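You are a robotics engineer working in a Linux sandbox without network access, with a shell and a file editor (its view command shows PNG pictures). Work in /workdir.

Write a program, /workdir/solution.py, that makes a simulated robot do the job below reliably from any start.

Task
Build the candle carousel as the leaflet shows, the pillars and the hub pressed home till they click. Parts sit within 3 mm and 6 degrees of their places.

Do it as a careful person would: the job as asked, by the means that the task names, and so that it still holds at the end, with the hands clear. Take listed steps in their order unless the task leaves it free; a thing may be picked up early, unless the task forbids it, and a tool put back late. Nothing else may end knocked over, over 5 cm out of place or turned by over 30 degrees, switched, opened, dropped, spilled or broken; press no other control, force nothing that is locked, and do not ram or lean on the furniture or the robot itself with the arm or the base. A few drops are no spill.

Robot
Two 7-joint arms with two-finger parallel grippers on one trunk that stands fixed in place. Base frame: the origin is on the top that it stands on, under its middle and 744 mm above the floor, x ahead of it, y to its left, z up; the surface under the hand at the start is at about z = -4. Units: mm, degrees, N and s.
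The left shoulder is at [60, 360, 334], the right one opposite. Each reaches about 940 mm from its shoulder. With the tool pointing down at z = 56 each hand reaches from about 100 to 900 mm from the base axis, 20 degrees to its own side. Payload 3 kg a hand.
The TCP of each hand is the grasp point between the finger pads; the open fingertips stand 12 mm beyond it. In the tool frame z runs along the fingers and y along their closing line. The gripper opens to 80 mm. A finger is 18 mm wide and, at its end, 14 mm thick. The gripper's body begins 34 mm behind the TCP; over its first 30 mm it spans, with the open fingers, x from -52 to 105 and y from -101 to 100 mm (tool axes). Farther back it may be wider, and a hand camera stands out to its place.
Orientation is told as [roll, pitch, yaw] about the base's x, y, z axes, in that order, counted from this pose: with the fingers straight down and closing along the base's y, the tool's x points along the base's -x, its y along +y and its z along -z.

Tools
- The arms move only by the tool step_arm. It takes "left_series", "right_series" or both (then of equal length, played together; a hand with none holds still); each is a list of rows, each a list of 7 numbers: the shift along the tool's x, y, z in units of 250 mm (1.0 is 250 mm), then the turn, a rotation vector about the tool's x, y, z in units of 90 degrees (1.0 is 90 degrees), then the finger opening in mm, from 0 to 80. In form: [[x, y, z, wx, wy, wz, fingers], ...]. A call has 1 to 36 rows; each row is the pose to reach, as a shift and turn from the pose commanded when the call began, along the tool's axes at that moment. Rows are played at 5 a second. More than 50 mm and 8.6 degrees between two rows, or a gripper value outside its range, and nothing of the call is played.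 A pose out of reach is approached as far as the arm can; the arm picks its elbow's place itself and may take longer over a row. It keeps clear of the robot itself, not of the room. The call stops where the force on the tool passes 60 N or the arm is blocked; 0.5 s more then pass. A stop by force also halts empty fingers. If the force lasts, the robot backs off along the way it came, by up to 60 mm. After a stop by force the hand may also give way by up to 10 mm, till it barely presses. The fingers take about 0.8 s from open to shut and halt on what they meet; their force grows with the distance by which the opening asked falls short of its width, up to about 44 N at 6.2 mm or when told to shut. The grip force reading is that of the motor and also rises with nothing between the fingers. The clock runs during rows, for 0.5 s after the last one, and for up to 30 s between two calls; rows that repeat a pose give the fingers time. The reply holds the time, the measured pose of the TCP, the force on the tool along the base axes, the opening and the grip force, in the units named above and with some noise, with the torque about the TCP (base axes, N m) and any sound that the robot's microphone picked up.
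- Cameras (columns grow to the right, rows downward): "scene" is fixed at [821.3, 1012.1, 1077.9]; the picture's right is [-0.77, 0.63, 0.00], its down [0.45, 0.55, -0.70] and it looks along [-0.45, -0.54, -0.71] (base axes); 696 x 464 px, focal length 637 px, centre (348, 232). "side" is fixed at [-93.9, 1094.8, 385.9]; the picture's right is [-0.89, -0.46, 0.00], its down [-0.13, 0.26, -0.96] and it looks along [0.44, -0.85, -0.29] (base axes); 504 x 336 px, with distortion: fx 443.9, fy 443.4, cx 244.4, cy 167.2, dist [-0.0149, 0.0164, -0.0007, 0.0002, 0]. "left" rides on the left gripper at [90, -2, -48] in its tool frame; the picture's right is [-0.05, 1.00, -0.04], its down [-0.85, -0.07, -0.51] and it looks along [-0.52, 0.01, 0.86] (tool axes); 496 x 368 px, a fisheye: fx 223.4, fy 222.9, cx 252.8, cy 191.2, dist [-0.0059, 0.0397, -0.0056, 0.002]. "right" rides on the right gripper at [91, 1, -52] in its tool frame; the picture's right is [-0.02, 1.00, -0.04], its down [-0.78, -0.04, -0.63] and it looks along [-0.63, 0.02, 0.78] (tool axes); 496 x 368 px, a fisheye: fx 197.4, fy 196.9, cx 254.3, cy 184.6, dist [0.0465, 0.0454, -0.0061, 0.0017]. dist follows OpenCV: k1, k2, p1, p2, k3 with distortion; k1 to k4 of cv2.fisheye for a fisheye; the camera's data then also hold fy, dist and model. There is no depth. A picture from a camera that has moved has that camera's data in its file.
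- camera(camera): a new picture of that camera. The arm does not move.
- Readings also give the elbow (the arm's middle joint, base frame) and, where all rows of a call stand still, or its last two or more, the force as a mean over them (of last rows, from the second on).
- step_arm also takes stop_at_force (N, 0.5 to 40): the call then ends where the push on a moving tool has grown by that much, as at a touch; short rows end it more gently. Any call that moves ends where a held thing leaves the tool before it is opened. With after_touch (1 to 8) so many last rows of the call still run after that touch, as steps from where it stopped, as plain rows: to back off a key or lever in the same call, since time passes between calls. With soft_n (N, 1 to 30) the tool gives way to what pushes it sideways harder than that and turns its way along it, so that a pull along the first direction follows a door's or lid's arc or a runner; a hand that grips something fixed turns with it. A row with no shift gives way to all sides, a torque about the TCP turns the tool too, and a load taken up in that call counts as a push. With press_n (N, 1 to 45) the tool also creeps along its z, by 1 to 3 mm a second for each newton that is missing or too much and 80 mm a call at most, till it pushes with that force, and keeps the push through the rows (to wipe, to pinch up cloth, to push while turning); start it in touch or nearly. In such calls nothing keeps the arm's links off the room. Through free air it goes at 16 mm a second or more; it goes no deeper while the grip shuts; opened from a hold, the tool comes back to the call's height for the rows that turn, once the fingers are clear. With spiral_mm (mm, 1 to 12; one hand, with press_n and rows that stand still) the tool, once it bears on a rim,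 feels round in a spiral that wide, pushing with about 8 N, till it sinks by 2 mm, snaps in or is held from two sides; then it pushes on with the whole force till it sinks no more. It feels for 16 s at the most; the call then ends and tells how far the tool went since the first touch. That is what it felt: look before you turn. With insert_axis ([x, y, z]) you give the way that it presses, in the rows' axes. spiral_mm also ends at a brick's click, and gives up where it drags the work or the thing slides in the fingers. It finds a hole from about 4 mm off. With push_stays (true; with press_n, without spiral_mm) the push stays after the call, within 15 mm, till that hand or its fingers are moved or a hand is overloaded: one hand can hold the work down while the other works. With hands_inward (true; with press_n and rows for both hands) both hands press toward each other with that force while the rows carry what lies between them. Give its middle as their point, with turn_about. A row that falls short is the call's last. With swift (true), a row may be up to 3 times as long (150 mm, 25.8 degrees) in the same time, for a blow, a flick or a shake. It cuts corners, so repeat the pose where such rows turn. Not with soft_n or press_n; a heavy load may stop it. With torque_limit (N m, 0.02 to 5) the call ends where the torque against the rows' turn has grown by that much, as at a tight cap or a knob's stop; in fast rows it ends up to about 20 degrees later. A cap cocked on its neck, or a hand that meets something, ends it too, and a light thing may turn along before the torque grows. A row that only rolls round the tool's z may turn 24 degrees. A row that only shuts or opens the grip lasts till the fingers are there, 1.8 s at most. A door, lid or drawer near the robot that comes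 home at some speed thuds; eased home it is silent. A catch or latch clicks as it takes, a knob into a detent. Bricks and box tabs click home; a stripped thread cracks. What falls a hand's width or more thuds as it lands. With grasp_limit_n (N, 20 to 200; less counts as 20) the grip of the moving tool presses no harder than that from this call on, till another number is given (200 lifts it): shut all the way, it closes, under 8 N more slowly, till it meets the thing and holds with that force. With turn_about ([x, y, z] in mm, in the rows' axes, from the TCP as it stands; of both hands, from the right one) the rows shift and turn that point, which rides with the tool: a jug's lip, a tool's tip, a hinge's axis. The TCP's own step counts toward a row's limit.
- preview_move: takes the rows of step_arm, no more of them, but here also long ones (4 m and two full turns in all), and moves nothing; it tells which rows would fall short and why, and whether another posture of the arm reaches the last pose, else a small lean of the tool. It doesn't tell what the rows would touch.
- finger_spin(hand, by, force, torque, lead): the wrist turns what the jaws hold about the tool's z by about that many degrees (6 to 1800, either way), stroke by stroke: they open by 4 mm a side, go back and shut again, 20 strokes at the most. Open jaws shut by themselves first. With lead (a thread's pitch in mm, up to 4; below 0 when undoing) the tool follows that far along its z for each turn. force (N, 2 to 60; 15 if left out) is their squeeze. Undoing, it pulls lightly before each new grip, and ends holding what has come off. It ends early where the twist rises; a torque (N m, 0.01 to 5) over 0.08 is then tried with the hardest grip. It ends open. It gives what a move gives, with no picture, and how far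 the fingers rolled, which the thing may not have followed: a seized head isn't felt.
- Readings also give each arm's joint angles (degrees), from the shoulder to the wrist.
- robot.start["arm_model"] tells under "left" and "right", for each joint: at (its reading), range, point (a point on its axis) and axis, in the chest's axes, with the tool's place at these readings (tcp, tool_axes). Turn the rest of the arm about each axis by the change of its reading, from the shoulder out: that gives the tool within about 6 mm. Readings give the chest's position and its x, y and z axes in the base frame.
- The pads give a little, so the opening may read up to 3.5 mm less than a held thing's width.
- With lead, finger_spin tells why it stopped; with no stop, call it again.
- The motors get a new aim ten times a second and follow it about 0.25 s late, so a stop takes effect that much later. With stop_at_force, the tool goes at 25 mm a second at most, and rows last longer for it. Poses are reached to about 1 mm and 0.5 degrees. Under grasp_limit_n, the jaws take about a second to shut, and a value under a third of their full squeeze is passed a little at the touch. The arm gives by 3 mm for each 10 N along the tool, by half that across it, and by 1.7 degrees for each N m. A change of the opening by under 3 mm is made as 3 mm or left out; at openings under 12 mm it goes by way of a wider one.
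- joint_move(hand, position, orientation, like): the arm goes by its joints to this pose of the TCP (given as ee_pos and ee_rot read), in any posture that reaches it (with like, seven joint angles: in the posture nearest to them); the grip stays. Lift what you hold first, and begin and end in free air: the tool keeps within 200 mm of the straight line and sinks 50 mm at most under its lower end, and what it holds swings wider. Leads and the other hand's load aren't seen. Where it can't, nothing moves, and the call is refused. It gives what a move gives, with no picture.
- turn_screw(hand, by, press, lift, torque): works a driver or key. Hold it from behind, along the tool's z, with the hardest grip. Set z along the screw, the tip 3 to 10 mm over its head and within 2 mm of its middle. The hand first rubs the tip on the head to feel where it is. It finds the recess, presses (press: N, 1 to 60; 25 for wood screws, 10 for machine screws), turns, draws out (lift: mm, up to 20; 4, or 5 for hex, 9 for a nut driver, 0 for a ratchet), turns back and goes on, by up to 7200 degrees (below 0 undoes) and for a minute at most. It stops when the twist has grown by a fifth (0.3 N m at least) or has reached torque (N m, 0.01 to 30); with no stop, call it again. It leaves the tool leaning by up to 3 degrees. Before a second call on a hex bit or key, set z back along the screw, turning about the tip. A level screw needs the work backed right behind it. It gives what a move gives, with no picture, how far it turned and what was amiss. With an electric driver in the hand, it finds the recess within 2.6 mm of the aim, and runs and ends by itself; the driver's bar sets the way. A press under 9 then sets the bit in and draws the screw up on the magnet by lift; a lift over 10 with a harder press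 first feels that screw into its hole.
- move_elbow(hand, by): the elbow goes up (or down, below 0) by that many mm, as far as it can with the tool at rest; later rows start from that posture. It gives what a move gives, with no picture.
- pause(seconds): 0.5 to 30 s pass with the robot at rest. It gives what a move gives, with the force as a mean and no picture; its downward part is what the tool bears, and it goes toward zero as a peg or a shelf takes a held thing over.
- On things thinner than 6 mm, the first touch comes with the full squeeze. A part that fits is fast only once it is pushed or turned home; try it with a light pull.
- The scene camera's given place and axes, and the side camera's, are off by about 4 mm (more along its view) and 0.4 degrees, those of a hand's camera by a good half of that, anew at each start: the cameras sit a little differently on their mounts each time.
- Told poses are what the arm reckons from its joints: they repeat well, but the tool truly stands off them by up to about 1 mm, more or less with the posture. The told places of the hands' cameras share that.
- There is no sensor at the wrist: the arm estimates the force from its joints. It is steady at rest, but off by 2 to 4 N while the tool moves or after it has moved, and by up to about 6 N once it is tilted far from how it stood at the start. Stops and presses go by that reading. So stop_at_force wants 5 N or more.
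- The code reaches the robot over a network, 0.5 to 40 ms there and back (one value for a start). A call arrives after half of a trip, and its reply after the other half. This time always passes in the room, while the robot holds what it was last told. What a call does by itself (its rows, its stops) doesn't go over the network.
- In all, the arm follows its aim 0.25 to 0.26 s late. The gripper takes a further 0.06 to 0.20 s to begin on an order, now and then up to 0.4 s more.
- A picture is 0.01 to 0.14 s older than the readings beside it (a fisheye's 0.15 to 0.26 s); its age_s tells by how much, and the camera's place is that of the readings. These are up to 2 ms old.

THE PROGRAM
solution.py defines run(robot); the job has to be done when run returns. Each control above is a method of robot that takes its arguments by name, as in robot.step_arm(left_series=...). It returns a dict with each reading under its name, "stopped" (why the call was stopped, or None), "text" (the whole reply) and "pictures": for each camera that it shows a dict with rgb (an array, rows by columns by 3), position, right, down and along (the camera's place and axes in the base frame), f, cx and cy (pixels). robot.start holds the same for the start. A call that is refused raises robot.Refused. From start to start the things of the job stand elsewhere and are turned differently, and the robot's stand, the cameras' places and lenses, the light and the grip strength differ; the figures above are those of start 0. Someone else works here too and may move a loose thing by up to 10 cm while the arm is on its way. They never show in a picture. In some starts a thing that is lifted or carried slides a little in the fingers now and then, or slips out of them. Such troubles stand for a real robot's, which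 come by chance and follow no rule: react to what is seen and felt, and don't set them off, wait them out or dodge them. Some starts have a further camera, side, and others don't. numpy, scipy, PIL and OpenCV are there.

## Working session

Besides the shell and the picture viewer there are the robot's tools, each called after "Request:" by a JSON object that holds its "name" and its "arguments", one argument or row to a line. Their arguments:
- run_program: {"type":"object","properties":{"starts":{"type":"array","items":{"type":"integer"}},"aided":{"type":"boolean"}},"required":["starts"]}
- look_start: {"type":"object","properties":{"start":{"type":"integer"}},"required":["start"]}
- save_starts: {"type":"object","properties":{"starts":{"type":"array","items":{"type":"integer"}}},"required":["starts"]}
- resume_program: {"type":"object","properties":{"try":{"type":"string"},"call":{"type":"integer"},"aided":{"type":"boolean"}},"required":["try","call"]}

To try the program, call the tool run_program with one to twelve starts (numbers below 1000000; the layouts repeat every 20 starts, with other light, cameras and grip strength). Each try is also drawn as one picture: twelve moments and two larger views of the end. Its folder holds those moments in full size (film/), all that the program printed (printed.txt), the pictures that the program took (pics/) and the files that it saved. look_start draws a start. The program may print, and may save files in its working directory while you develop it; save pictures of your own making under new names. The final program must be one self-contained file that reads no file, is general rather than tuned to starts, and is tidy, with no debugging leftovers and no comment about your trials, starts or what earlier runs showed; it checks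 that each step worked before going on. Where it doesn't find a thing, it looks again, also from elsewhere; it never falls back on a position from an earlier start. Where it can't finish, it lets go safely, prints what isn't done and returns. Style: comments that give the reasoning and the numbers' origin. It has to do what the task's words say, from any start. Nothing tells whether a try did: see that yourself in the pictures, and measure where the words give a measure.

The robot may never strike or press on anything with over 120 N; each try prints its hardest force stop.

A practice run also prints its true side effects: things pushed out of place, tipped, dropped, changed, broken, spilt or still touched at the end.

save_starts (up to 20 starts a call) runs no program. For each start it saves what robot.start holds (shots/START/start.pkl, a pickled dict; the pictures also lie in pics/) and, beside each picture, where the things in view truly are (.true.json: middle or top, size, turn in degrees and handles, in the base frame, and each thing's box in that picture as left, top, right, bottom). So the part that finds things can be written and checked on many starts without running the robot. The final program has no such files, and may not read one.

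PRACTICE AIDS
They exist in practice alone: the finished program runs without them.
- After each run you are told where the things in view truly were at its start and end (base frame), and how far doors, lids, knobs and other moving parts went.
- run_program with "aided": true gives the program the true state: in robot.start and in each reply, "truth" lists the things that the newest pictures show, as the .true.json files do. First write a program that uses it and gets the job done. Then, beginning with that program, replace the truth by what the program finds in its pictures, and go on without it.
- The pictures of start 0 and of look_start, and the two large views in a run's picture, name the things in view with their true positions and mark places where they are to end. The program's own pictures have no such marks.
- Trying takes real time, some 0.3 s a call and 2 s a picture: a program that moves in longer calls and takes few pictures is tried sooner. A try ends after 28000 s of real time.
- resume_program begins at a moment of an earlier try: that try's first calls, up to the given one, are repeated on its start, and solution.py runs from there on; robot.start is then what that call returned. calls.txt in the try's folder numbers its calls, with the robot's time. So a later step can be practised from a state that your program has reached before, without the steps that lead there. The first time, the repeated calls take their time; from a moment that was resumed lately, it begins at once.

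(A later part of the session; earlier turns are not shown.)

```bash
cd /workdir && cat src/g_world.py src/j_survey.py
```

```text
# ---------------------------------------------------------------------------
# What is known of the table: every thing's pose, found in pictures
# ---------------------------------------------------------------------------
TRAY_FLOOR = 4.8  # above the table
RIM_TOP, RACK_TOP = 16.0, 27.0  # trays and racks aren't sought; only the fingers go lower than these
RACKED = ("spindle", "candle", "pillar", "vane")  # they stand in the holes of racks
THREADED = ("disc", "crown", "hub")  # they go over the spindle
RACK = Shape(rod("brown", 12, 0, RACK_TOP))  # what hides their feet
TALLEST = 240.0  # the spindle in its bearing; the leaflet is higher only far back
# How many there are of each. They are sought in this order: the bold ones explain their colours first.
COUNTS = {"base": 1, "leaflet": 1, "disc": 1, "crown": 1, "hub": 1, "vane": 6, "pillar": 3, "tree": 1, "candle": 3,
          "toadstool": 1, "bell": 1, "spindle": 1, "tray": 1}
FLAT = ("base", "leaflet", "tray")  # they stand on the table itself and are never lifted
# After this turn about its axis a thing looks the same. The others are round.
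PERIODS = {"base": 120, "crown": 120, "hub": 60, "disc": 360, "vane": 360, "leaflet": 360, "tray": 360, "block": 90}
TABLE = vec(360, 0, 0), (280, 780)  # middle and half sides of what the arms can reach
SEEN = 0.55  # things that are there agree with their outline by 0.7 or more, look-alikes by under 0.5


class Thing:
    """It lies loose (no parent), is held (an arm) or is mounted on another thing."""

    def __init__(self, kind, shape, T, lost=False):
        self.kind, self.shape = kind, shape
        self.parent, self.local, self.seat = None, T, None
        self.lost = lost  # it has left the pose that is kept here
        self.staged = False  # it has been put down once to be gripped anew
        self.doubts = 0  # how often it was taken for gone and found in its place

    @property
    def pose(self):
        return self.local if self.parent is None else self.parent.pose @ self.local

    @pose.setter
    def pose(self, T):
        self.local = T if self.parent is None else inverse(self.parent.pose) @ T

    @property
    def middle(self):
        return apply(self.pose, self.shape.middle)

    def attach(self, parent, seat=None):
        T = self.pose
        self.parent, self.seat = parent, seat
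        self.pose = T

    @property
    def is_lost(self):
        return self.lost or (isinstance(self.parent, Thing) and self.parent.is_lost)

    @property
    def skin(self):
        return apply(self.pose, self.shape.skin)


def nearest(views, point, count=3):
    shown = [view for view in views if view.shows(view.pixels(point))]
    return sorted(shown, key=lambda view: norm(view.eye - point))[:count]


def likeliest(sightings):
    return max(sightings, key=lambda seen: seen.agreement)


def shows_spindle(views, T):
    """Any straight edge fits the spindle's outline, so its colours must show too: a brass collar on a grey rod."""
    collar, shaft = apply(T, grid(range(-4, 5, 2), range(-4, 5, 2), range(24, 31))), apply(T, grid([0], [0], range(40, 170)))
    return np.mean([likeness(View.sample(view.tint, view.pixels(collar)), PAINT["brass"]).max() > 0.5
                    and np.median(norm(View.sample(view.tint, view.pixels(shaft))[:, :2])) < 0.1 for view in views]) > 0.6


class World:
    def __init__(self):
        self.things = []
        self.table = -4.0  # as the task says; the base then tells it better
        self.surveyed = False
        self.failures = []  # tool poses at which something went wrong
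        self.shapes = {}
        self.resize(0.96)

    @property
    def floor(self):
        """Up to this height there may be things that aren't known."""
        tops = [thing.skin[:, 2].max() if thing.parent else self.table + TRAY_FLOOR + thing.shape.skin[:, 2].max()
                for thing in self.things if thing.is_lost]
        return max([self.table + (TRAY_FLOOR if self.surveyed else TALLEST), *tops])

    def resize(self, scale):
        self.scale = scale
        self.shapes.update({kind: Shape(solids, scale) for kind, solids in SOLIDS.items() if kind != "leaflet"})
        for thing in self.things:
            thing.shape = self.shapes[thing.kind]

    def all(self, kind):
        return [thing for thing in self.things if thing.kind == kind]

    def the(self, kind):
        if not self.all(kind):
            raise Failed(f"the {kind} was not found")
        return self.all(kind)[0]

    def resting(self, without=()):
        """The things whose places are known and that no hand holds."""
        return [thing for thing in self.things if thing not in without and not thing.is_lost
                and (thing.parent is None or isinstance(thing.parent, Thing))]

    def on_tray(self):
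        """The loose parts that lie on the right tray."""
        tray = self.the("tray")
        return [thing for thing in self.resting() if thing.parent is None and thing.kind not in FLAT
                and tray.shape.distance(apply(inverse(tray.pose), [thing.middle]) * (1, 1, 0) + UP)[0] < 0]

    def solids(self, without=()):
        return [(thing.shape, thing.pose) for thing in self.resting(without)]

    def obstacles(self, without=()):
        """Balls (x, y, z, radius) that cover the things."""
        balls = [np.zeros((0, 4))]
        steadied = any(crown.seat for crown in self.all("crown"))
        for thing in self.resting(without):
            points, radius = thing.shape.skin, 0
            if thing.kind == "leaflet":
                sheet = apply(SHEET, grid([0], range(-207, 208, 18), range(0, 300, 17)))
                points, radius = np.vstack([sheet, grid(range(0, 200, 18), (-207, 207), [0])]) * thing.shape.scale, 8
            elif thing.kind == "spindle" and thing.seat and not steadied:
                radius = 0.015 * points[:, 2]  # it wobbles in its bearing
            balls.append(np.c_[apply(thing.pose, points), np.zeros(len(points)) + radius])
        return np.vstack(balls)

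    def stances(self, kind):
        """The poses, over the origin, in which this kind of thing is laid out."""
        foot = 0 if kind in FLAT else {"crown": 11, "vane": 13.2}.get(kind, TRAY_FLOOR)  # on rests, in a rack
        lean = {"spindle": 2.5, "vane": 2}.get(kind, 0)  # the play in their holes
        if kind in ("leaflet", "tray"):
            yaws = range(-40, 41, 4)
        elif kind in PERIODS:
            yaws = range(0, PERIODS[kind], 10 if kind in ("disc", "hub") else 6)
        else:
            yaws = range(0, 360, 30) if lean else [0]
        return [pose(UP * (self.table + foot), turn(UP * yaw) @ turn((0, lean, 0))) for yaw in yaws]

    def tumbles(self, kind):
        """The poses, over the origin, in which it may lie after a fall: on the table, on something or across its edge."""
        shape, poses = self.shapes[kind], []
        rests = shape.rests
        if kind not in ("vane", "crown"):  # the others look the same however far they have rolled
            rests = {round(3 * down[2]): down for down in rests}.values()
        beds = [(0, ground) for ground in (3, 14, 26, 38)] + [(slope, 3) for slope in (-3.5, -2, -1, 1, 2, 3.5)]
        for down, (slope, ground) in product(rests, beds):
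            axes = turn_onto(down + 1e-6, -UP)
            length = axes[:, 0 if kind == "vane" else 2]
            axes = turn(unit(np.cross(length + 1e-3, UP)) * slope * min(550 / shape.radius, 15)) @ axes
            T = pose((*-(axes @ shape.middle)[:2], self.table + ground - (shape.skin @ axes[2]).min()), axes)
            poses += [upright((0, 0, 0), yaw) @ T for yaw in range(0, 360, 6)]
        return poses

    def is_fallen(self, kind, T):
        return kind not in FLAT and (lean_of(T) > 7 or abs(T[2, 3] - self.stances(kind)[0][2, 3]) > 7)

    def sight_loose(self, kind, views, guess, without=(), reach=5.0):
        shape = self.shapes[kind]
        middle = apply(guess, shape.middle)
        views = nearest(views, middle, 6 if kind == "leaflet" else 3) or views[-2:]
        lean, guesses = 3 if kind in ("spindle", "vane") else 0.5, [guess]
        doubt, others = (6, 6, 2, lean, lean, 10 * (kind in PERIODS)), self.solids(without)
        if kind == "crown" or self.is_fallen(kind, guess):  # the crown often lies askew on its rests
            doubt, reach = (6, 6, 6, 9, 9, doubt[5]), 1.6 * reach
        elif kind in RACKED:
            others.append((RACK, pose((*guess[:2, 3], self.table))))
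            if kind == "spindle":
                guesses.append(best_lean(shape, views, apply(guess, RACK_TOP * UP), RACK_TOP, others))
        elif kind in ("leaflet", "tray"):
            doubt, reach = (15, 15, 0, 0, 0, 6), 3 * reach
        elif kind == "base":
            doubt = (6, 6, 3, 0, 0, 10)
        about = pose(middle, guess[:3, :3])
        return likeliest(Sighting([(shape, np.eye(4))], views, T, doubt, others, about, reach) for T in guesses)

    def is_free(self, shape, T):
        """Whether a shape can be at T without reaching into a known thing; the tray's holes aren't known."""
        for other, place in self.solids(self.all("tray")) if shape is not self.shapes["tray"] else []:
            if norm(apply(place, other.middle) - apply(T, shape.middle)) < other.radius + shape.radius:
                for a, b, into in ((shape, other, inverse(place) @ T), (other, shape, inverse(T) @ place)):
                    if b.distance(apply(into, [point for point, _ in a.core])).min() < -1:
                        return False
        return True

    def search(self, kind, views, centre, span, count=1, fallen=False):
        """Up to count sightings, near centre, of things of this kind that aren't known yet."""
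        shape, found, tried = self.shapes[kind], [], 0
        if kind == "spindle" and not fallen:
            return self.search_spindle(views, centre, span)
        for guess in likely_places(shape, views, self.tumbles(kind) if fallen else self.stances(kind), centre, span):
            if not self.is_free(shape, guess):
                continue
            if fallen or kind in SPOTS:  # their patches of colour place them only to a centimetre
                middle, doubt = apply(guess, shape.middle), (4, 4, 4, 6, 6, 6) if fallen else (6, 6, 0, 0, 0, 0)
                guess = hunt(shape, nearest(views, middle), guess, doubt, pose(middle), self.solids())
            seen = self.sight_loose(kind, views, guess)
            if 0.3 < seen.agreement < 0.8:
                seen = self.sight_loose(kind, views, seen.pose)
            if kind == "disc" and seen.agreement > 0.3:  # only the colours of its spots tell these turns apart
                seen = likeliest(self.sight_loose(kind, views, seen.pose @ upright((0, 0, 0), yaw)) for yaw in (0, 120, 240))
            if seen.agreement > SEEN and self.is_free(shape, seen.pose):
                if kind != "spindle" or shows_spindle([line.view for line in seen.lines], seen.pose):
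                    found.append(seen)
            found.sort(key=lambda seen: -seen.agreement)
            middles = [apply(seen.pose, shape.middle) for seen in found]
            found = [seen for k, seen in enumerate(found)
                     if all(norm(middles[k] - better) > (30 if kind == "vane" else 12) for better in middles[:k])]
            tried += 1
            if tried > (3 if kind in FLAT else 20) + count or sum(seen.agreement > 0.75 for seen in found) >= count:
                break
        return found[:count]

    def add_missing(self, views, kinds=COUNTS, least=SEEN):
        """Seeks all over the table what hasn't been found yet; tells whether all is known then."""
        for kind in kinds:
            missing = COUNTS[kind] - len(self.all(kind))
            if missing:
                found = self.search_leaflet(views) if kind == "leaflet" else self.search(kind, views, *TABLE, missing)
                self.things += [Thing(kind, self.shapes[kind], seen.pose) for seen in found
                                if seen.agreement > least or kind in ("spindle", *FLAT)]
        return all(len(self.all(kind)) == COUNTS[kind] for kind in kinds)

    def search_spindle(self, views, centre, span):
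        """Steel may be as grey as the table, so the spindle is sought where its block seems to be."""
        found = []
        for block in self.search("block", views, centre, span, 3):
            seen = self.sight_loose("spindle", views, block.pose)
            found += [(2 * block.agreement + seen.agreement, seen)] if seen.agreement > 0.35 else []
        return [max(found, key=lambda pair: pair[0])[1]] if found else []

    def search_leaflet(self, views):
        """It stands behind the base, and its size varies apart from that of the parts."""
        found = []
        for size in (0.97, 1.0, 1.03, 0.94, 1.06, 0.91, 1.09):
            self.shapes["leaflet"] = shape = Shape(SOLIDS["leaflet"], size)
            found += [(seen, shape) for seen in self.search("leaflet", views, self.the("base").middle + (330, 0, 0), 260)]
            if any(seen.agreement > 0.8 for seen, _ in found):
                break
        if not found:
            return []
        seen, self.shapes["leaflet"] = max(found, key=lambda pair: pair[0].agreement)
        return [seen]

    def is_gone(self, thing, view):
        """Whether the view shows plainly that a thing is no longer where it was."""
        if norm(thing.middle - view.eye) > 420 or thing.doubts > 1 or thing.parent or thing.kind == "leaflet":
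            return False
        line = Outline(view, thing.shape, thing.pose, self.solids([thing]) + view.load)
        if len(line.points) < max(15, 0.4 * line.whole):
            return False
        scores, count = line.scores(moved_copies(thing.pose, grid(range(-4, 5), range(-4, 5), [0])), count=50)
        return scores.max() < 0.3 * count

    def rack_has_risen(self, thing, start, before, after):
        """Whether a part that was lifted from start jams in its rack, whose picture then has moved with it."""
        top = grid(range(-40, 41, 2), range(-40, 41, 2), [RACK_TOP]) + (*start[:2, 3], self.table)
        free, looks = True, []
        for view, T, points in ((before, start, top), (after, thing.pose, top),
                                (after, thing.pose, apply(thing.pose @ inverse(start), top))):
            free &= np.isinf(view.cast(thing.shape, T, points)[0]) & np.isinf(view.cast(view.hand, view.tool, points)[0])
            looks.append(View.sample(view.tint, view.pixels(points)))
        stayed, risen = (norm(look - looks[0])[free].sum() for look in looks[1:])
        self.ratio = risen / stayed, free.sum()  # DEV
        return risen < 0.55 * stayed  # the tray's floor, which shows around a small rack, brings the two closer

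    def sight_mounted(self, thing, views):
        """The base, or a part on it, together with the parts that are fixed to that one."""
        fixed = [other for other in self.things if other.parent is thing
                 and (thing.kind in ("disc", "hub") or other.kind == "pillar")]
        members = [(thing.shape, np.eye(4))] + [(other.shape, other.local) for other in fixed]
        others = self.solids([thing, *fixed])
        if thing.kind == "base":
            return Sighting(members, views, thing.pose, (6, 6, 0.1, 0, 0, 5), others, reach=5)
        if thing.kind == "spindle":  # it leans in its bearing
            guesses = thing.pose, thing.seat.pose, best_lean(thing.shape, views, thing.seat.pose[:3, 3], 0, others)
            return likeliest(Sighting(members, views, T, (1, 1, 0.5, 2, 2, 0), others, reach=7) for T in guesses)
        # The play in its seat is small, so each fit starts from the seat's middle.
        guess = pose(thing.seat.pose[:3, 3], thing.pose[:3, :3])
        doubt = (1.5, 1.5, 1, 2, 2, 6 * (thing.kind in PERIODS))
        seen = Sighting(members, views, guess, doubt, others, reach=5)
        if thing.kind in ("disc", "hub") and seen.agreement < 0.8:  # they spin freely, so every turn is tried
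            def score(yaw):
                T = guess @ upright((0, 0, 0), yaw)
                found = [Outline(view, shape, T, others + view.load, 5, offset).scores(T[None], 4)
                         for shape, offset in members]
                return sum(score[0] for score, _ in found) / (3 + sum(count for _, count in found)) - abs(yaw) / 2000
            view = max(views, key=lambda view: sum(len(line.points) for line in seen.lines if line.view is view))
            spun = Sighting(members, views, guess @ upright((0, 0, 0), max(range(-180, 180, 6), key=score)),
                            doubt, others, reach=5)
            if spun.agreement > seen.agreement + 0.05:
                return spun
        return seen


# ---------------------------------------------------------------------------
# Keeping the picture of the table true: the first survey, and the search for what has moved
# ---------------------------------------------------------------------------
class Lookout:
    def __init__(self, world, arms):
        self.world, self.arms = world, arms

    def sweep(self, arm, x=350, height=365):
        """Views of this arm's half of the table; tilted by 30 degrees, its camera looks straight down."""
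        arm.other.park()
        views = [arm.look_from(arm.viewpoint(vec(x + ahead, y * arm.side, height + up), 0, tilt)
                               for up in (0, 60, 160) for ahead, tilt in ((0, 30), (50, 30), (0, 15)))
                 for y in (540, 370, 200, 30)]
        return [view for view in views if view]

    def survey(self):
        """Finds every thing, the table's height, the parts' scale and the cameras' true places."""
        world, views = self.world, []
        # The arm that stands farther out has the freer way.
        for arm in sorted(self.arms, key=lambda arm: -arm.side * arm.pose[1, 3]):
            arm.park()
        for arm in self.arms:
            own = self.sweep(arm)
            arm.camera.gains = np.median([white_balance(view.rgb) for view in own], axis=0)
            for view in own:
                view.balance()
            find_pads(arm.camera, own)
            views += own
        for x, least in ((250, 0.68), (480, 0.64), (None, 0.6)):  # doubtful finds wait for more views
            if (world.all("base") or self.find_base(views)) and world.add_missing(views, least=least):
                break
            if x:
                views += [view for arm in self.arms[::-1] for view in self.sweep(arm, x)]
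        for kind, count in COUNTS.items():  # what is still missing may have fallen over, or moved between the views
            for _ in range(count - len(world.all(kind))):
                if kind in FLAT:
                    raise Missing(f"the {kind} was not found")
                world.things.append(Thing(kind, world.shapes[kind], world.the("base").pose, lost=True))
        self.find_lost(self.arms[0])
        world.surveyed = True
        for arm, size_doubt in zip(self.arms[::-1], (0.02, 0.001)):
            self.calibrate_camera(arm, size_doubt)
        for thing in world.things:
            seen = world.sight_loose(thing.kind, views, thing.pose, [thing])
            if thing.kind != "base" and seen.agreement > SEEN:
                thing.pose = seen.pose

    def find_base(self, views):
        """The sizes vary by some percent, so several are tried."""
        world = self.world
        for scale in (0.96, 0.93, 0.99, 0.90, 1.02):
            world.resize(scale)
            if world.add_missing(views, ["base"]):
                base = world.the("base")
                for arm in self.arms:
                    own = nearest([view for view in views if view.camera is arm.camera], base.middle)
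                    self.adopt(*calibrate(arm.camera, own, base.shape, base.pose, 0.03))
                return True
        return False

    def adopt(self, base_pose, size):
        self.world.the("base").pose = base_pose
        self.world.table = base_pose[2, 3]
        self.world.resize(self.world.scale * size)

    def calibrate_camera(self, arm, size_doubt):
        """Close views of the bare base, from both sides and with the fingers at several openings."""
        world, base = self.world, self.world.the("base")
        arm.other.park()
        for _ in range(3):
            heading, views = bearing(base.middle - arm.chain.shoulder), []
            for yaw, tilt, height, opening in ((-90, 0, 104, 80), (0, 40, 134, 50), (0, 0, 84, 20), (90, 0, 104, 80)):
                arm.grip(opening)
                view = arm.look_from(pose(base.pose[:3, 3] + polar(15, heading + yaw + swing, height + up),
                                          tool_axes(heading + yaw + swing, tilt + more))
                                     for up in (0, 40, 90, 160) for more in (0, 20, -20) for swing in (0, 25, -25))
                if view and self.follow_moves(arm, view):
                    break
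                views += [view] if view else []
            else:
                for _ in range(2):
                    self.adopt(*calibrate(arm.camera, views, base.shape, base.pose, size_doubt, world.solids([base])))
                return
        raise Failed("the base does not stay in its place")

    def follow_moves(self, arm, view):
        """Finds again whatever the view shows to have left its place; tells whether the arm went to look."""
        gone = [thing for thing in self.world.things if self.world.is_gone(thing, view)]
        for thing in gone:
            print(f"the {thing.kind} is not where it was")
            thing.lost = True
        self.find_lost(arm)
        return bool(gone)

    def watch(self, arm):
        """A view in which all things are where they were."""
        view = arm.look()
        if self.follow_moves(arm, view):
            raise Changed("something was moved")
        return view

    def find_lost(self, arm):
        """Seeks each lost thing under its last place, from more and more sides, and then all over the table."""
        for thing in [thing for thing in self.world.things if thing.lost]:
            views, last = [], vec(*thing.middle[:2], self.world.table + 20)
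            arm.other.park()
            for sides, span, least in (((-50, 50), 150, 0.72), ((0, 100), 250, 0.68)):
                views += arm.look_around(last, sides=sides)
                if views and self.locate(thing, views, last, span, least):
                    break
            else:
                for x, least in ((350, 0.65), (230, 0.6), (480, SEEN)):
                    views += self.sweep(arm.other, x) + self.sweep(arm, x)
                    if self.locate(thing, views, *TABLE, least):
                        break
                else:
                    raise Missing(f"the {thing.kind} was not found")

    def locate(self, thing, views, centre, span, least):
        """Tells whether the views show the lost thing, standing or fallen, with at least this agreement."""
        world = self.world
        guesses = [thing.pose]
        if thing.kind in ("pillar", "candle"):  # their holes let them lean by up to some 12 degrees
            guesses.append(hunt(thing.shape, views[:4], thing.pose, (2, 2, 1, 8, 8, 0), thing.pose @ pose(12 * UP)))
        seen = likeliest([*(world.sight_loose(thing.kind, views, T) for T in guesses),
                          *world.search(thing.kind, views, centre, span)])
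        if thing.kind not in FLAT and seen.agreement < 0.8:
            seen = likeliest([seen, *world.search(thing.kind, views, centre, span, fallen=True)])
        if seen.agreement > least:
            T = seen.pose
            if thing.kind == "base":  # of the turns that look alike, the nearest keeps the mounted parts right
                T = T @ upright((0, 0, 0), -120 * round((bearing(T[:3, 0]) - bearing(thing.pose[:3, 0])) / 120))
                T[2, 3] = world.table
            thing.doubts += norm(T[:3, 3] - thing.pose[:3, 3]) < 5
            thing.pose, thing.lost = T, False
        return not thing.lost
```

```bash
cd /workdir && dev/pp.sh 048_start62 740 900 200
```

```text
[749 918s] press [(0.0, 3), (0.0, 8), (-0.1, 15), (-0.1, 21), (-0.2, 26), (-0.2, 32), (-0.2, 38), (-0.6, 42), (-0.5, 48), (-0.6, 54), (-0.5, 4)] [ 0.8 0.4 -0.5] [0.5 0.1 3.7]
[753 921s] check pillar agr 0.75 n 94 in seat [-0.6 0.2 -0. ] lean 0.5 yaw 120.0 
[753 921s] PICK crown right [ 470. -210. 38.] yaw 72 tilt 1 cost 4.9 q [ 20. 11. 0. 149. -2. 20. -50.] cpu 117
[759 929s] sight crown agr 0.91 n 253 d [ 0.8 0. -2.7] rot [1.4 0.1 0.4] |  [ 15.7 -26.8 0.2] foot 15.0 tilt 0 yaw -90.0
[761 932s] feel miss [-0.4 0.3 -0. ] dF [-0.7 -1.6 0.2]
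[763 933s] sight crown agr 0.93 n 536 d [-0.4 -0.3 1.1] rot [-1.2 -0.2 -0.4] |  [ 16. -26.8 -0.7] foot 15.0 tilt 0 yaw -90.0
[769 938s] width 23.9 exp 26.9
[769 938s] PLACE crown right [370. 29. 201.] yaw 51 tilt 0 cost 8.9 q [ 52. -4. 0. 133. -0. 51. 0.] cpu 118
[774 944s] held crown agr 0.96 n 254 tcp [-0.1 -0.1 -0.2] rot [-0.4 -0.3 -5.3] foot [-0.2 0. -0.2] w 23.9 |  [ 8.4 -29.5 -1.7] foot 248.0 tilt 1 yaw -105.0
[782 950s] sight spindle agr 0.89 n 85 d [-0.2 0.1 -0.1] rot [ 0.7 -0.5 -0. ] in seat [-0.3 -0.1 -0.1] lean 0.3 yaw -0.0 |  [ 1.2 0.9 -0.4] foot 19.0 tilt 0 yaw -118.0
[788 955s] held crown agr 0.96 n 253 tcp [-0. 0. 0.] rot [0. 0. 0.1] foot [-0. 0. 0.] w 23.9 |  [ 5.3 -30.2 -2. ] foot 231.0 tilt 0 yaw -111.0
[793 962s] feel miss [-0.2 0.1 0.4] dF [ 0.1 0.9 -0.8]
[794 963s] feel miss [0.2 0.3 0.6] dF [-0.3 -0.6 -0.6]
[795 964s] feel miss [ 0.2 -0.1 -1.2] dF [-0.1 -0.1 0.2]
[801 970s] feel miss [ 0.1 0.9 12.4] dF [ 0.4 -0.3 -0.3]
[807 975s] feel miss [-0.9 0.1 12.6] dF [-0.6 -0.7 0.2]
[813 980s] feel miss [ 0.5 0.6 12.8] dF [0. 0.1 1.7]
[819 986s] feel miss [ 0.4 1.3 12.7] dF [-0.3 0.3 1.4]
[825 991s] feel miss [ 0. 0.2 12.2] dF [-1. 0.1 0.4]
[829 995s] feel miss [ 0.9 0.8 14.9] dF [0. 0.1 0.7]
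[835 1000s] feel miss [ 0. 0.5 13.4] dF [ 0.2 -1. -4.5]
[836 1001s] !! crown: it found no way in
[836 1001s] PLACE crown right [368. 29. 201.] yaw 166 tilt 1 cost 10.0 q [ 52. -5. 0. 134. -0. 50. -114.] cpu 122
[841 1008s] held crown agr 0.92 n 252 tcp [-0.1 -0.1 -0.5] rot [-1.4 0.4 0.6] foot [ 0. 0.3 -0.5] w 23.9 |  [23.9 19.9 -2.2] foot 247.0 tilt 1 yaw 9.0
[849 1015s] sight spindle agr 0.89 n 89 d [0.4 0.2 0.2] rot [ 1.1 -0.4 -39.2] in seat [ 0.1 -0.2 0.2] lean 1.4 yaw -39.2 |  [-1.4 0.6 -0.6] foot 19.0 tilt 1 yaw -118.0
[855 1020s] held crown agr 0.92 n 250 tcp [ 0. 0. -0.] rot [0.1 0.1 0. ] foot [ 0. -0. -0.] w 23.9 |  [23.6 19.9 -2. ] foot 230.0 tilt 1 yaw 9.0
[860 1026s] feel miss [ 0.1 -0.6 -0.3] dF [0.3 0. 1.2]
[861 1028s] feel miss [-0.1 0.3 0.2] dF [-1.8 0.5 -1.3]
[862 1029s] feel miss [ 0.4 -0.7 -0.4] dF [1. 0.8 1. ]
[868 1034s] feel miss [ 0.1 1. 12.9] dF [ 1.1 -0.6 -0.1]
[875 1040s] feel miss [ 0.4 -0.1 9.3] dF [ 0. -1.4 -0.3]
[880 1045s] feel miss [-0.4 0.3 9.3] dF [-0.2 -0.3 2.2]
[886 1051s] feel miss [0.3 0.1 9. ] dF [-0.8 -1.2 1.3]
[889 1054s] feel miss [ 0.5 -0.3 11.6] dF [-1.4 -1.6 1.8]
[895 1060s] feel miss [ 0.4 -0.5 9.1] dF [-0.4 -2. 0.4]
 
```

```bash
cd /workdir && dev/pp.sh 048_start62 640 749 220; cat dev/x_drop2.py; ls runs/048_start62
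```

```text
[643 803s] held pillar agr 0.97 n 159 tcp [-0. 0. -0.] rot [-0. 0.1 0. ] foot [ 0.2 0.1 -0. ] w 16.3 
[648 809s] feel miss [ 0.3 -0. 2.6] dF [ 0.3 -1.3 2. ]
[650 810s] >> step_arm None ['heard: snap']
[651 811s] press [(0.0, 1), (-0.2, 7), (-1.3, 14), (-1.3, 2)] [ 0. -0.1 -1.3] [ 0. -0.2 1.5]
[655 814s] check pillar agr 0.93 n 107 in seat [-0. 0. -0.1] lean 0.1 yaw -96.0 
[655 814s] PICK pillar left [474. 387. 147.] yaw -0 tilt 0 cost 0.0 q [ -4. -12. -0. 152. 0. 40. -4.] cpu 109
[660 819s] sight pillar agr 0.94 n 81 d [ 1.1 1.1 -0.1] rot [-0.1 0. 0. ] 
[662 822s] feel miss [0.5 0.3 0.5] dF [-0.5 -0.8 1.5]
[664 823s] sight pillar agr 0.90 n 234 d [-0. -0.1 0.4] rot [ 0. -0.1 0. ] 
[672 830s] rack pillar [ 4. 1420.]
[672 830s] width 16.3 exp 15.4
[672 830s] PLACE pillar left [343. -38. 164.] yaw -62 tilt -0 cost 0.1 q [ 55. 1. -0. 139. 0. 40. -8.] cpu 110
[676 837s] held pillar agr 0.93 n 159 tcp [-0.3 -0.9 0. ] rot [ 0.2 -0.3 -0. ] foot [-1. -1.3 0. ] w 16.3 
[682 841s] held pillar agr 0.92 n 159 tcp [ 0. 0. -0.] rot [0.1 0. 0. ] foot [ 0.1 -0.1 -0. ] w 16.3 
[684 844s] feel miss [ 0.2 -0.8 2.6] dF [-1.8 0.1 4.5]
[685 845s] >> step_arm None ['heard: snap']
[686 846s] press [(0.0, 5), (-1.2, 10), (-1.0, 7)] [-0.1 0.9 -1. ] [-0.9 0.1 7.4]
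[690 849s] check pillar agr 0.89 n 113 in seat [ 0.2 -0.1 0.3] lean 0.2 yaw 48.0 
[690 849s] PICK pillar left [422. 203. 22.] yaw -91 tilt 6 cost 0.5 q [ 10. 10. 10. 155. -35. 16. -37.] cpu 111
[696 856s] sight pillar agr 0.80 n 220 d [0.3 1. 2.5] rot [-1.4 0. 0.1] 
[698 859s] feel miss [ 0. -0.4 0.2] dF [-1.3 0.6 -1.2]
[700 860s] sight pillar agr 0.79 n 428 d [ 0.1 -0. 0.1] rot [0. 0. 0.] 
[706 866s] width 14.8 exp 15.8
[710 873s] held pillar agr 0.70 n 184 tcp [-0.1 0.5 -0. ] rot [ 0. -0.2 -0.1] foot [-0. 0.7 -0.3] w 14.8 
[710 873s] PICK pillar right [400. -42. 431.] yaw 48 tilt -27 cost 0.2 q [ 26. -40. -9. 140. 45. 67. -31.] cpu 113
[717 881s] sight pillar agr 0.71 n 227 d [ 0.3 -0.4 -0. ] rot [ 0.2 -0.1 -0.1] 
[719 887s] feel miss [0.7 0.6 0.5] dF [ 1.4 0. -0.7]
[721 888s] sight pillar agr 0.73 n 360 d [-0. 0.1 0. ] rot [0.1 0. 0. ] 
[725 893s] width 16.0 exp 15.4
[727 897s] PLACE pillar right [325. 85. 163.] yaw 81 tilt -0 cost 0.2 q [ 59. 5. -0. 133. 0. 41. -22.] cpu 114
[731 902s] held pillar agr 0.82 n 128 tcp [-0.9 -0.3 -0.3] rot [-0.1 -0.6 0. ] foot [-2.2 -0.1 -0.3] w 16.0 
[734 904s] held pillar agr 0.81 n 127 tcp [0.1 0. 0. ] rot [ 0. 0.2 -0. ] foot [ 0.7 -0.1 0. ] w 16.0 
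[739 911s] feel miss [-0.2 0.6 0.6] dF [0.8 1.4 1.8]
[749 918s] press [(0.0, 3), (0.0, 8), (-0.1, 15), (-0.1, 21), (-0.2, 26), (-0.2, 32), (-0.2, 38), (-0.6, 42), (-0.5, 48), (-0.6, 54), (-0.5, 4)] [ 0.8 0.4 -0.5] [0.5 0.1 3.7]
 

# forced slips, for practice
_st={'left':None,'plan':None}
@wrapm(Builder,'pick')
def _(old,s,stand,grip):
    r=old(s,stand,grip); k=stand.subject.kind
    if _st['plan'] is None:
        _st['rng']=g=np.random.default_rng(int(abs(s.world.the('base').pose[0,3])*1e4)); _st['plan']={k_:int(g.integers(COUNTS[k_])) for k_ in [str(g.choice(c)) for c in KINDS]}; D('!! PLAN',_st['plan'])
    _st['left']=None
    if k in _st['plan']:
        _st['plan'][k]-=1
        if _st['plan'][k]==-1: _st.update(left=_st['rng'].uniform(-0.3,0.7),arm=stand.arm)
    return r
@wrapm(Arm,'swing')
def _(old,s,joints):
    if _st['left'] is not None and s is _st['arm'] and s.held:
        u=_st['left']; _st['left']=None
        if u>0.05: old(s,s.joints+u*(joints-s.joints))
        D('!! FORCED DROP',s.held.kind,s.pose[:3,3].round()); row=lambda w:[[0,0,0,0,0,0,w]]
        REC.step_arm(**{s.name+'_series':row(s.width+7)*3}); REC.step_arm(**{s.name+'_series':row(0)*2}); s.call('pause',seconds=1)
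    return old(s,joints)
@wrapm(Builder,'build')
def _(old,s):
    while True:
        try: return old(s)
        except Failed as e:
            step=next(st for st in STEPS if s.open_seats(st)); D('!! GAVE UP',step[0][0],e)
            if step[0][0] not in ('toadstool','candle'): raise
            if s.arm.held: s.let_go()
            STEPS.remove(step); s.world.things=[t for t in s.world.things if not (t.lost and t.kind in [p[0] for p in step])]
calls.txt
film
film.png
log.pkl
pics
printed.txt
snaps.pkl
solution.py
```

```bash
cd /workdir && cat src/e_parts.py
```

```text
# The parts, measured in close pictures and brought to a base of 200 mm. Each has its origin in the
# middle of its foot. One factor, found from the base at each start, scales them all.
PILLAR_RING, CANDLE_RING, PEG_RING, VANE_RING = 74.0, 80.0, 35.0, 20.0
SPOTS = {"toadstool": ("red", 30), "bell": ("yellow", 150), "tree": ("green", 270)}
SHEET = pose((0, 0, 8), turn((0, 32.5, 0)))  # the leaflet leans back


def base_solids():
    solids = turned("wood", [(100, 14.8), (100, 17), (94.4, 22.5)]) + rod("brass", 8.8, 22.5, 46)
    for k in range(3):
        cup = polar(CANDLE_RING, 30 + 120 * k)
        solids += rod("red", 11.3, 22.5, 40, polar(PILLAR_RING, 90 + 120 * k))
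        solids += rod("brass", 15.3, 22.5, 23.5, cup) + rod("brass", 10.4, 22.5, 38, cup)
    return solids


def disc_solids():
    solids = rod("white", 52, 0, 6.8) + rod("red", 8.6, 6.8, 34.5)
    for paint, angle in SPOTS.values():
        at = polar(PEG_RING, angle)
        solids += rod(paint, 12.1, 6.8, 7, at) + rod("brass", 2.5, 6.8, 16.5, at)
    return solids


def crown_solids():
    solids = rod("red", 13.9, 0, 21)
    for angle in (90, 210, 330):
        solids += rod("red", 11.2, 0, 9, polar(PILLAR_RING, angle))
        solids += box("red", (0, PILLAR_RING), (-7.3, 7.3), (0.2, 8.7), upright((0, 0, 0), angle))
    return solids


def hub_solids():
    solids = rod("brass", 8.6, 0, 16) + turned("wood", [(24.7, 16), (29.1, 20.7), (29.1, 39.2)])
    for angle in range(0, 360, 60):
        solids += box("dark", (-4.6, 4.6), (-4.6, 4.6), (39.2, 39.3), upright(polar(VANE_RING, angle), angle))
    return solids


def vane_solids():
    """The blade points along x and is pitched about it."""
    blade = [(x, side * y, z) for x, y in ((32, 9.2), (86.2, 19.7), (90.7, 18), (93.8, 13.5))
             for side in (-1, 1) for z in (-1, 1)]
    return (box("wood", (-4, 4), (-4, 4), (0, 17.5)) + box("wood", (-5, 34.8), (-6, 6), (17.5, 31))
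            + hull("orange", apply(pose((0, 0, 24.6), turn((30.4, 0, 0))), blade)))


def leaflet_solids():
    """An A3 sheet on its stand, with its boldest drawings as ellipses."""
    solids = box("white", (0, 5), (-207, 207), (0, 297), SHEET)
    angles = np.radians(np.arange(0, 360, 45))
    for y, z, wide, high in ((152, 211, 47, 28), (-119, 44, 35, 35), (29, 23, 23, 14), (-146, 136, 13, 12)):
        solids += hull("print", apply(SHEET, [(x, y + wide * np.cos(a), z + high * np.sin(a))
                                              for a in angles for x in (-0.1, 0)]))
    return solids


def tray_solids():
    """The right tray. Its origin is under the middle of the vanes' rack, which runs along x."""
    solids = box("tray", (-156, 156), (-116, 165), (0, 5)) + box("brown", (-136.5, 136.5), (-11, 11), (5, 31.5))
    for xs, ys in (((-156, -152), (-116, 165)), ((152, 156), (-116, 165)),
                   ((-156, 156), (-116, -112)), ((-156, 156), (161, 165))):
        solids += box("tray", xs, ys, (0, 14.7))
    return solids


COLLAR = rod("brass", 7, 26.8, 30)
FOOT = rod("wood", 11, 0, 14)
SOLIDS = {
    "leaflet": leaflet_solids(),
    "tray": tray_solids(),
    "block": box("brown", (-10, 10), (-10, 10), (0, 24)) + COLLAR,  # the spindle stands in it
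    "base": base_solids(),
    "spindle": turned("steel", [(1.3, 0), (3, 2.5), (3, 202), (2.2, 202), (2.2, 213), (0.8, 215)]) + COLLAR,
    "disc": disc_solids(),
    "bell": FOOT + turned("yellow", [(14.1, 13.5), (10.2, 25), (9.4, 34), (8.4, 38.5), (5, 45), (2.8, 45), (2.8, 50)]),
    "toadstool": FOOT + turned("white", [(7.4, 14), (6, 31)]) + turned("red", [(7, 31), (14, 33), (13.3, 39.7)])
    + turned("white", [(13.3, 39.7), (12, 42.2)]) + turned("red", [(12, 42.2), (6.7, 48)]),
    "tree": FOOT + turned("green", [(13.9, 13.7), (7, 29), (11.4, 29), (5.7, 44.5), (7.9, 44.5), (1.3, 62)]),
    "candle": turned("red", [(5.9, 0), (6.9, 1.5), (7, 66), (3.7, 72.2)]),
    "pillar": turned("wood", [(4.8, 0), (4.8, 16), (8.9, 16), (9, 26.6), (7.1, 32.5), (8.9, 37.6), (7.7, 45.7),
                              (8.6, 94.4), (7.5, 151), (8.9, 154.6), (8.9, 166.4)]) + rod("brass", 2.8, 166.4, 178),
    "crown": crown_solids(),
    "hub": hub_solids(),
    "vane": vane_solids(),
}


def finger_shape(opening):
    """The fingers and the gripper's body as its camera sees them."""
    solids = hull("white", [(sx * x, sy * 103, z) for sx in (-1, 1) for sy in (-1, 1)
                            for x, z in ((16, -34), (21, -45), (22, -100))])
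    for side in (-1, 1):
        def section(x, ys, z):
            return [(sx * x, side * (opening / 2 + y), z) for sx in (-1, 1) for y in ys]
        for paint, ys in (("dark", (0, 9.45)), ("white", (9.45, 14.5))):
            solids += hull(paint, section(8.65, ys, -5.85) + section(8.65, ys, 9) + section(6.65, ys, 11))
        solids += hull("white", section(8.65, (9.45, 14.5), -5.85) + section(10.5, (18, 26), -25))
        solids += hull("white", section(10.5, (8, 26), -24) + section(10.5, (8, 26), -36))
    return Shape(solids)


def hand_shape(opening, lens):
    """All that rides on the tool, for clearances; lens is the camera's place in the tool's frame."""
    solids = hull("white", [(sx * x, sy * y, z) for sx in (-1, 1) for sy in (-1, 1)
                            for x, y, z in ((16, 102, -34), (21, 104, -45), (23, 104, -92), (20, 95, -102))])
    for side in (-1, 1):
        def section(x, ys, z):
            return [(sx * x, side * (opening / 2 + y), z) for sx in (-1, 1) for y in ys]
        solids += hull("white", section(9, (0, 14.5), -6) + section(9, (0, 14.5), 10) + section(7, (0, 14.5), 12))
        solids += hull("white", section(9, (6, 14.5), -6) + section(10.5, (6, 26), -25) + section(10.5, (6, 26), -34))
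    solids += box("dark", (-52, -20), (-20, 20), (-90, -45))  # a box on the gripper's back
    solids += hull("dark", [lens + (x, y, z) for x, z in ((-16, -5), (4, 8), (25, -16), (5, -32)) for y in (-14, 14)])
    solids += hull("dark", [end + (0, y, z) for end in (vec(25, 0, -94), lens + (-6, 0, -19))
                            for y in (-6, 6) for z in (-6, 6)])  # the camera's stalk
    solids += rod("white", 33, -112, -90) + rod("white", 46, -190, -112)  # flange and wrist
    solids += box("dark", (40, 88), (-18, 18), (-150, -116), upright((0, 0, 0), -135))  # the wrist's handle
    return Shape(solids)
```

```bash
cd /workdir && dev/pp.sh 048_start62 490 560 220; grep -n camera runs/048_start62/calls.txt | awk -F'[: ]' '$1>490 && $1<760 {printf "%s ", $0; print ""}' | cut -c1-60 | head -40
```

```text
[492 645s] check candle agr 0.91 n 35 in seat [ 0.2 -0.1 -0.1] lean 0.5 yaw 48.0 |  [-0.6 -0.4 -1. ] foot 19.0 tilt 1 yaw 101.0
[492 645s] PICK candle left [361. 337. 58.] yaw -84 tilt 20 cost 1.1 q [ 6. -8. 3. 168. -39. 31. -40.] cpu 101
[498 652s] !! the pillar is not where it was
[505 660s] search pillar {} [] 1.1s
[505 660s] search pillar {'fallen': True} [('[420.4 112.1 24.2] lean 93.6 yaw -2.6', 0.84)] 0.5s
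[505 660s] !! candle: something was moved
[505 660s] PICK candle left [361. 337. 58.] yaw 24 tilt 20 cost 2.2 q [ 2. -4. -1. 161. 13. 41. 14.] cpu 104
[509 666s] sight candle agr 0.88 n 31 d [ 2.2 0.6 -0.3] rot [0. 0. 0.] |  [-0.5 -0.5 -0.5] foot 3.0 tilt 0 yaw 164.0
[511 669s] feel miss [ 0. 0.1 -0.7] dF [0.8 0.5 1.3]
[513 670s] sight candle agr 0.93 n 81 d [ 0.4 0.3 -0.3] rot [-0.1 -0. -0. ] |  [-0.8 -0.9 -0.3] foot 3.0 tilt 0 yaw 164.0
[521 677s] rack candle [ 3.74 944. ]
[521 677s] width 13.3 exp 13.4
[521 677s] PLACE candle left [292. 17. 74.] yaw -147 tilt 20 cost 0.7 q [ 57. 5. 2. 151. -41. 32. -51.] cpu 104
[526 684s] held candle agr 0.94 n 61 tcp [ 0.1 -0.2 0.1] rot [-0. 0.1 -0. ] foot [ 0.1 -0.1 0.1] w 13.3 |  [ 1. -0.2 -0.3] foot 59.0 tilt 1 yaw -7.0
[531 687s] held candle agr 0.94 n 61 tcp [ 0. -0. 0.] rot [-0. -0. -0.] foot [-0. 0. -0.] w 13.3 |  [ 0.1 -0.2 -0.3] foot 42.0 tilt 0 yaw -7.0
[537 693s] feel miss [ 0.3 -0.4 1.5] dF [-2.3 -0.6 2.2]
[540 695s] press [(0.0, 3), (-1.0, 10), (-1.0, 19), (-1.0, 4)] [-0.1 0. -1. ] [0.9 0. 4. ]
[544 698s] check candle agr 0.92 n 35 in seat [-0.3 -0.1 -0.2] lean 0.1 yaw -0.0 |  [-0.2 0.2 -1. ] foot 19.0 tilt 0 yaw -8.0
[544 698s] PICK candle left [384. 371. 58.] yaw -96 tilt 20 cost 0.8 q [ -1. -6. 5. 166. -48. 27. -48.] cpu 105
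[549 705s] sight candle agr 0.88 n 26 d [ 1.7 0.8 -0.1] rot [0. 0.1 0. ] |  [-0.3 -0.4 -0.9] foot 3.0 tilt 0 yaw -171.0
[551 708s] feel miss [ 0.2 -0.3 0.5] dF [1.2 0. 1.5]
[553 709s] sight candle agr 0.93 n 77 d [-0.1 -0.1 -0.2] rot [ 0. -0. -0.] |  [-0.2 -0.3 -0.7] foot 3.0 tilt 0 yaw -171.0
 
492:492 644.8 s camera 
498:498 652.5 s camera 
502:502 656.1 s camera 
505:505 660.3 s camera 
509:509 666.1 s camera 
513:513 670.1 s camera 
521:521 676.8 s camera 
526:526 683.6 s camera 
531:531 686.9 s camera 
544:544 698.5 s camera 
549:549 705.0 s camera 
553:553 708.9 s camera 
561:561 715.8 s camera 
569:569 726.3 s camera 
572:572 730.5 s camera 
577:577 738.7 s camera 
581:581 742.6 s camera 
589:589 749.3 s camera 
595:595 758.0 s camera 
601:601 762.0 s camera 
614:614 773.6 s camera 
620:620 781.5 s camera 
624:624 785.8 s camera 
632:632 793.0 s camera 
637:637 798.9 s camera 
643:643 802.9 s camera 
655:655 814.2 s camera 
660:660 819.2 s camera 
664:664 823.3 s camera 
672:672 830.3 s camera 
676:676 837.0 s camera 
682:682 841.0 s camera 
690:690 849.0 s camera 
696:696 856.5 s camera 
700:700 860.4 s camera 
710:710 872.6 s camera 
715:715 880.2 s camera 
717:717 881.3 s camera 
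721:721 887.6 s camera 
731:731 901.5 s camera 
```

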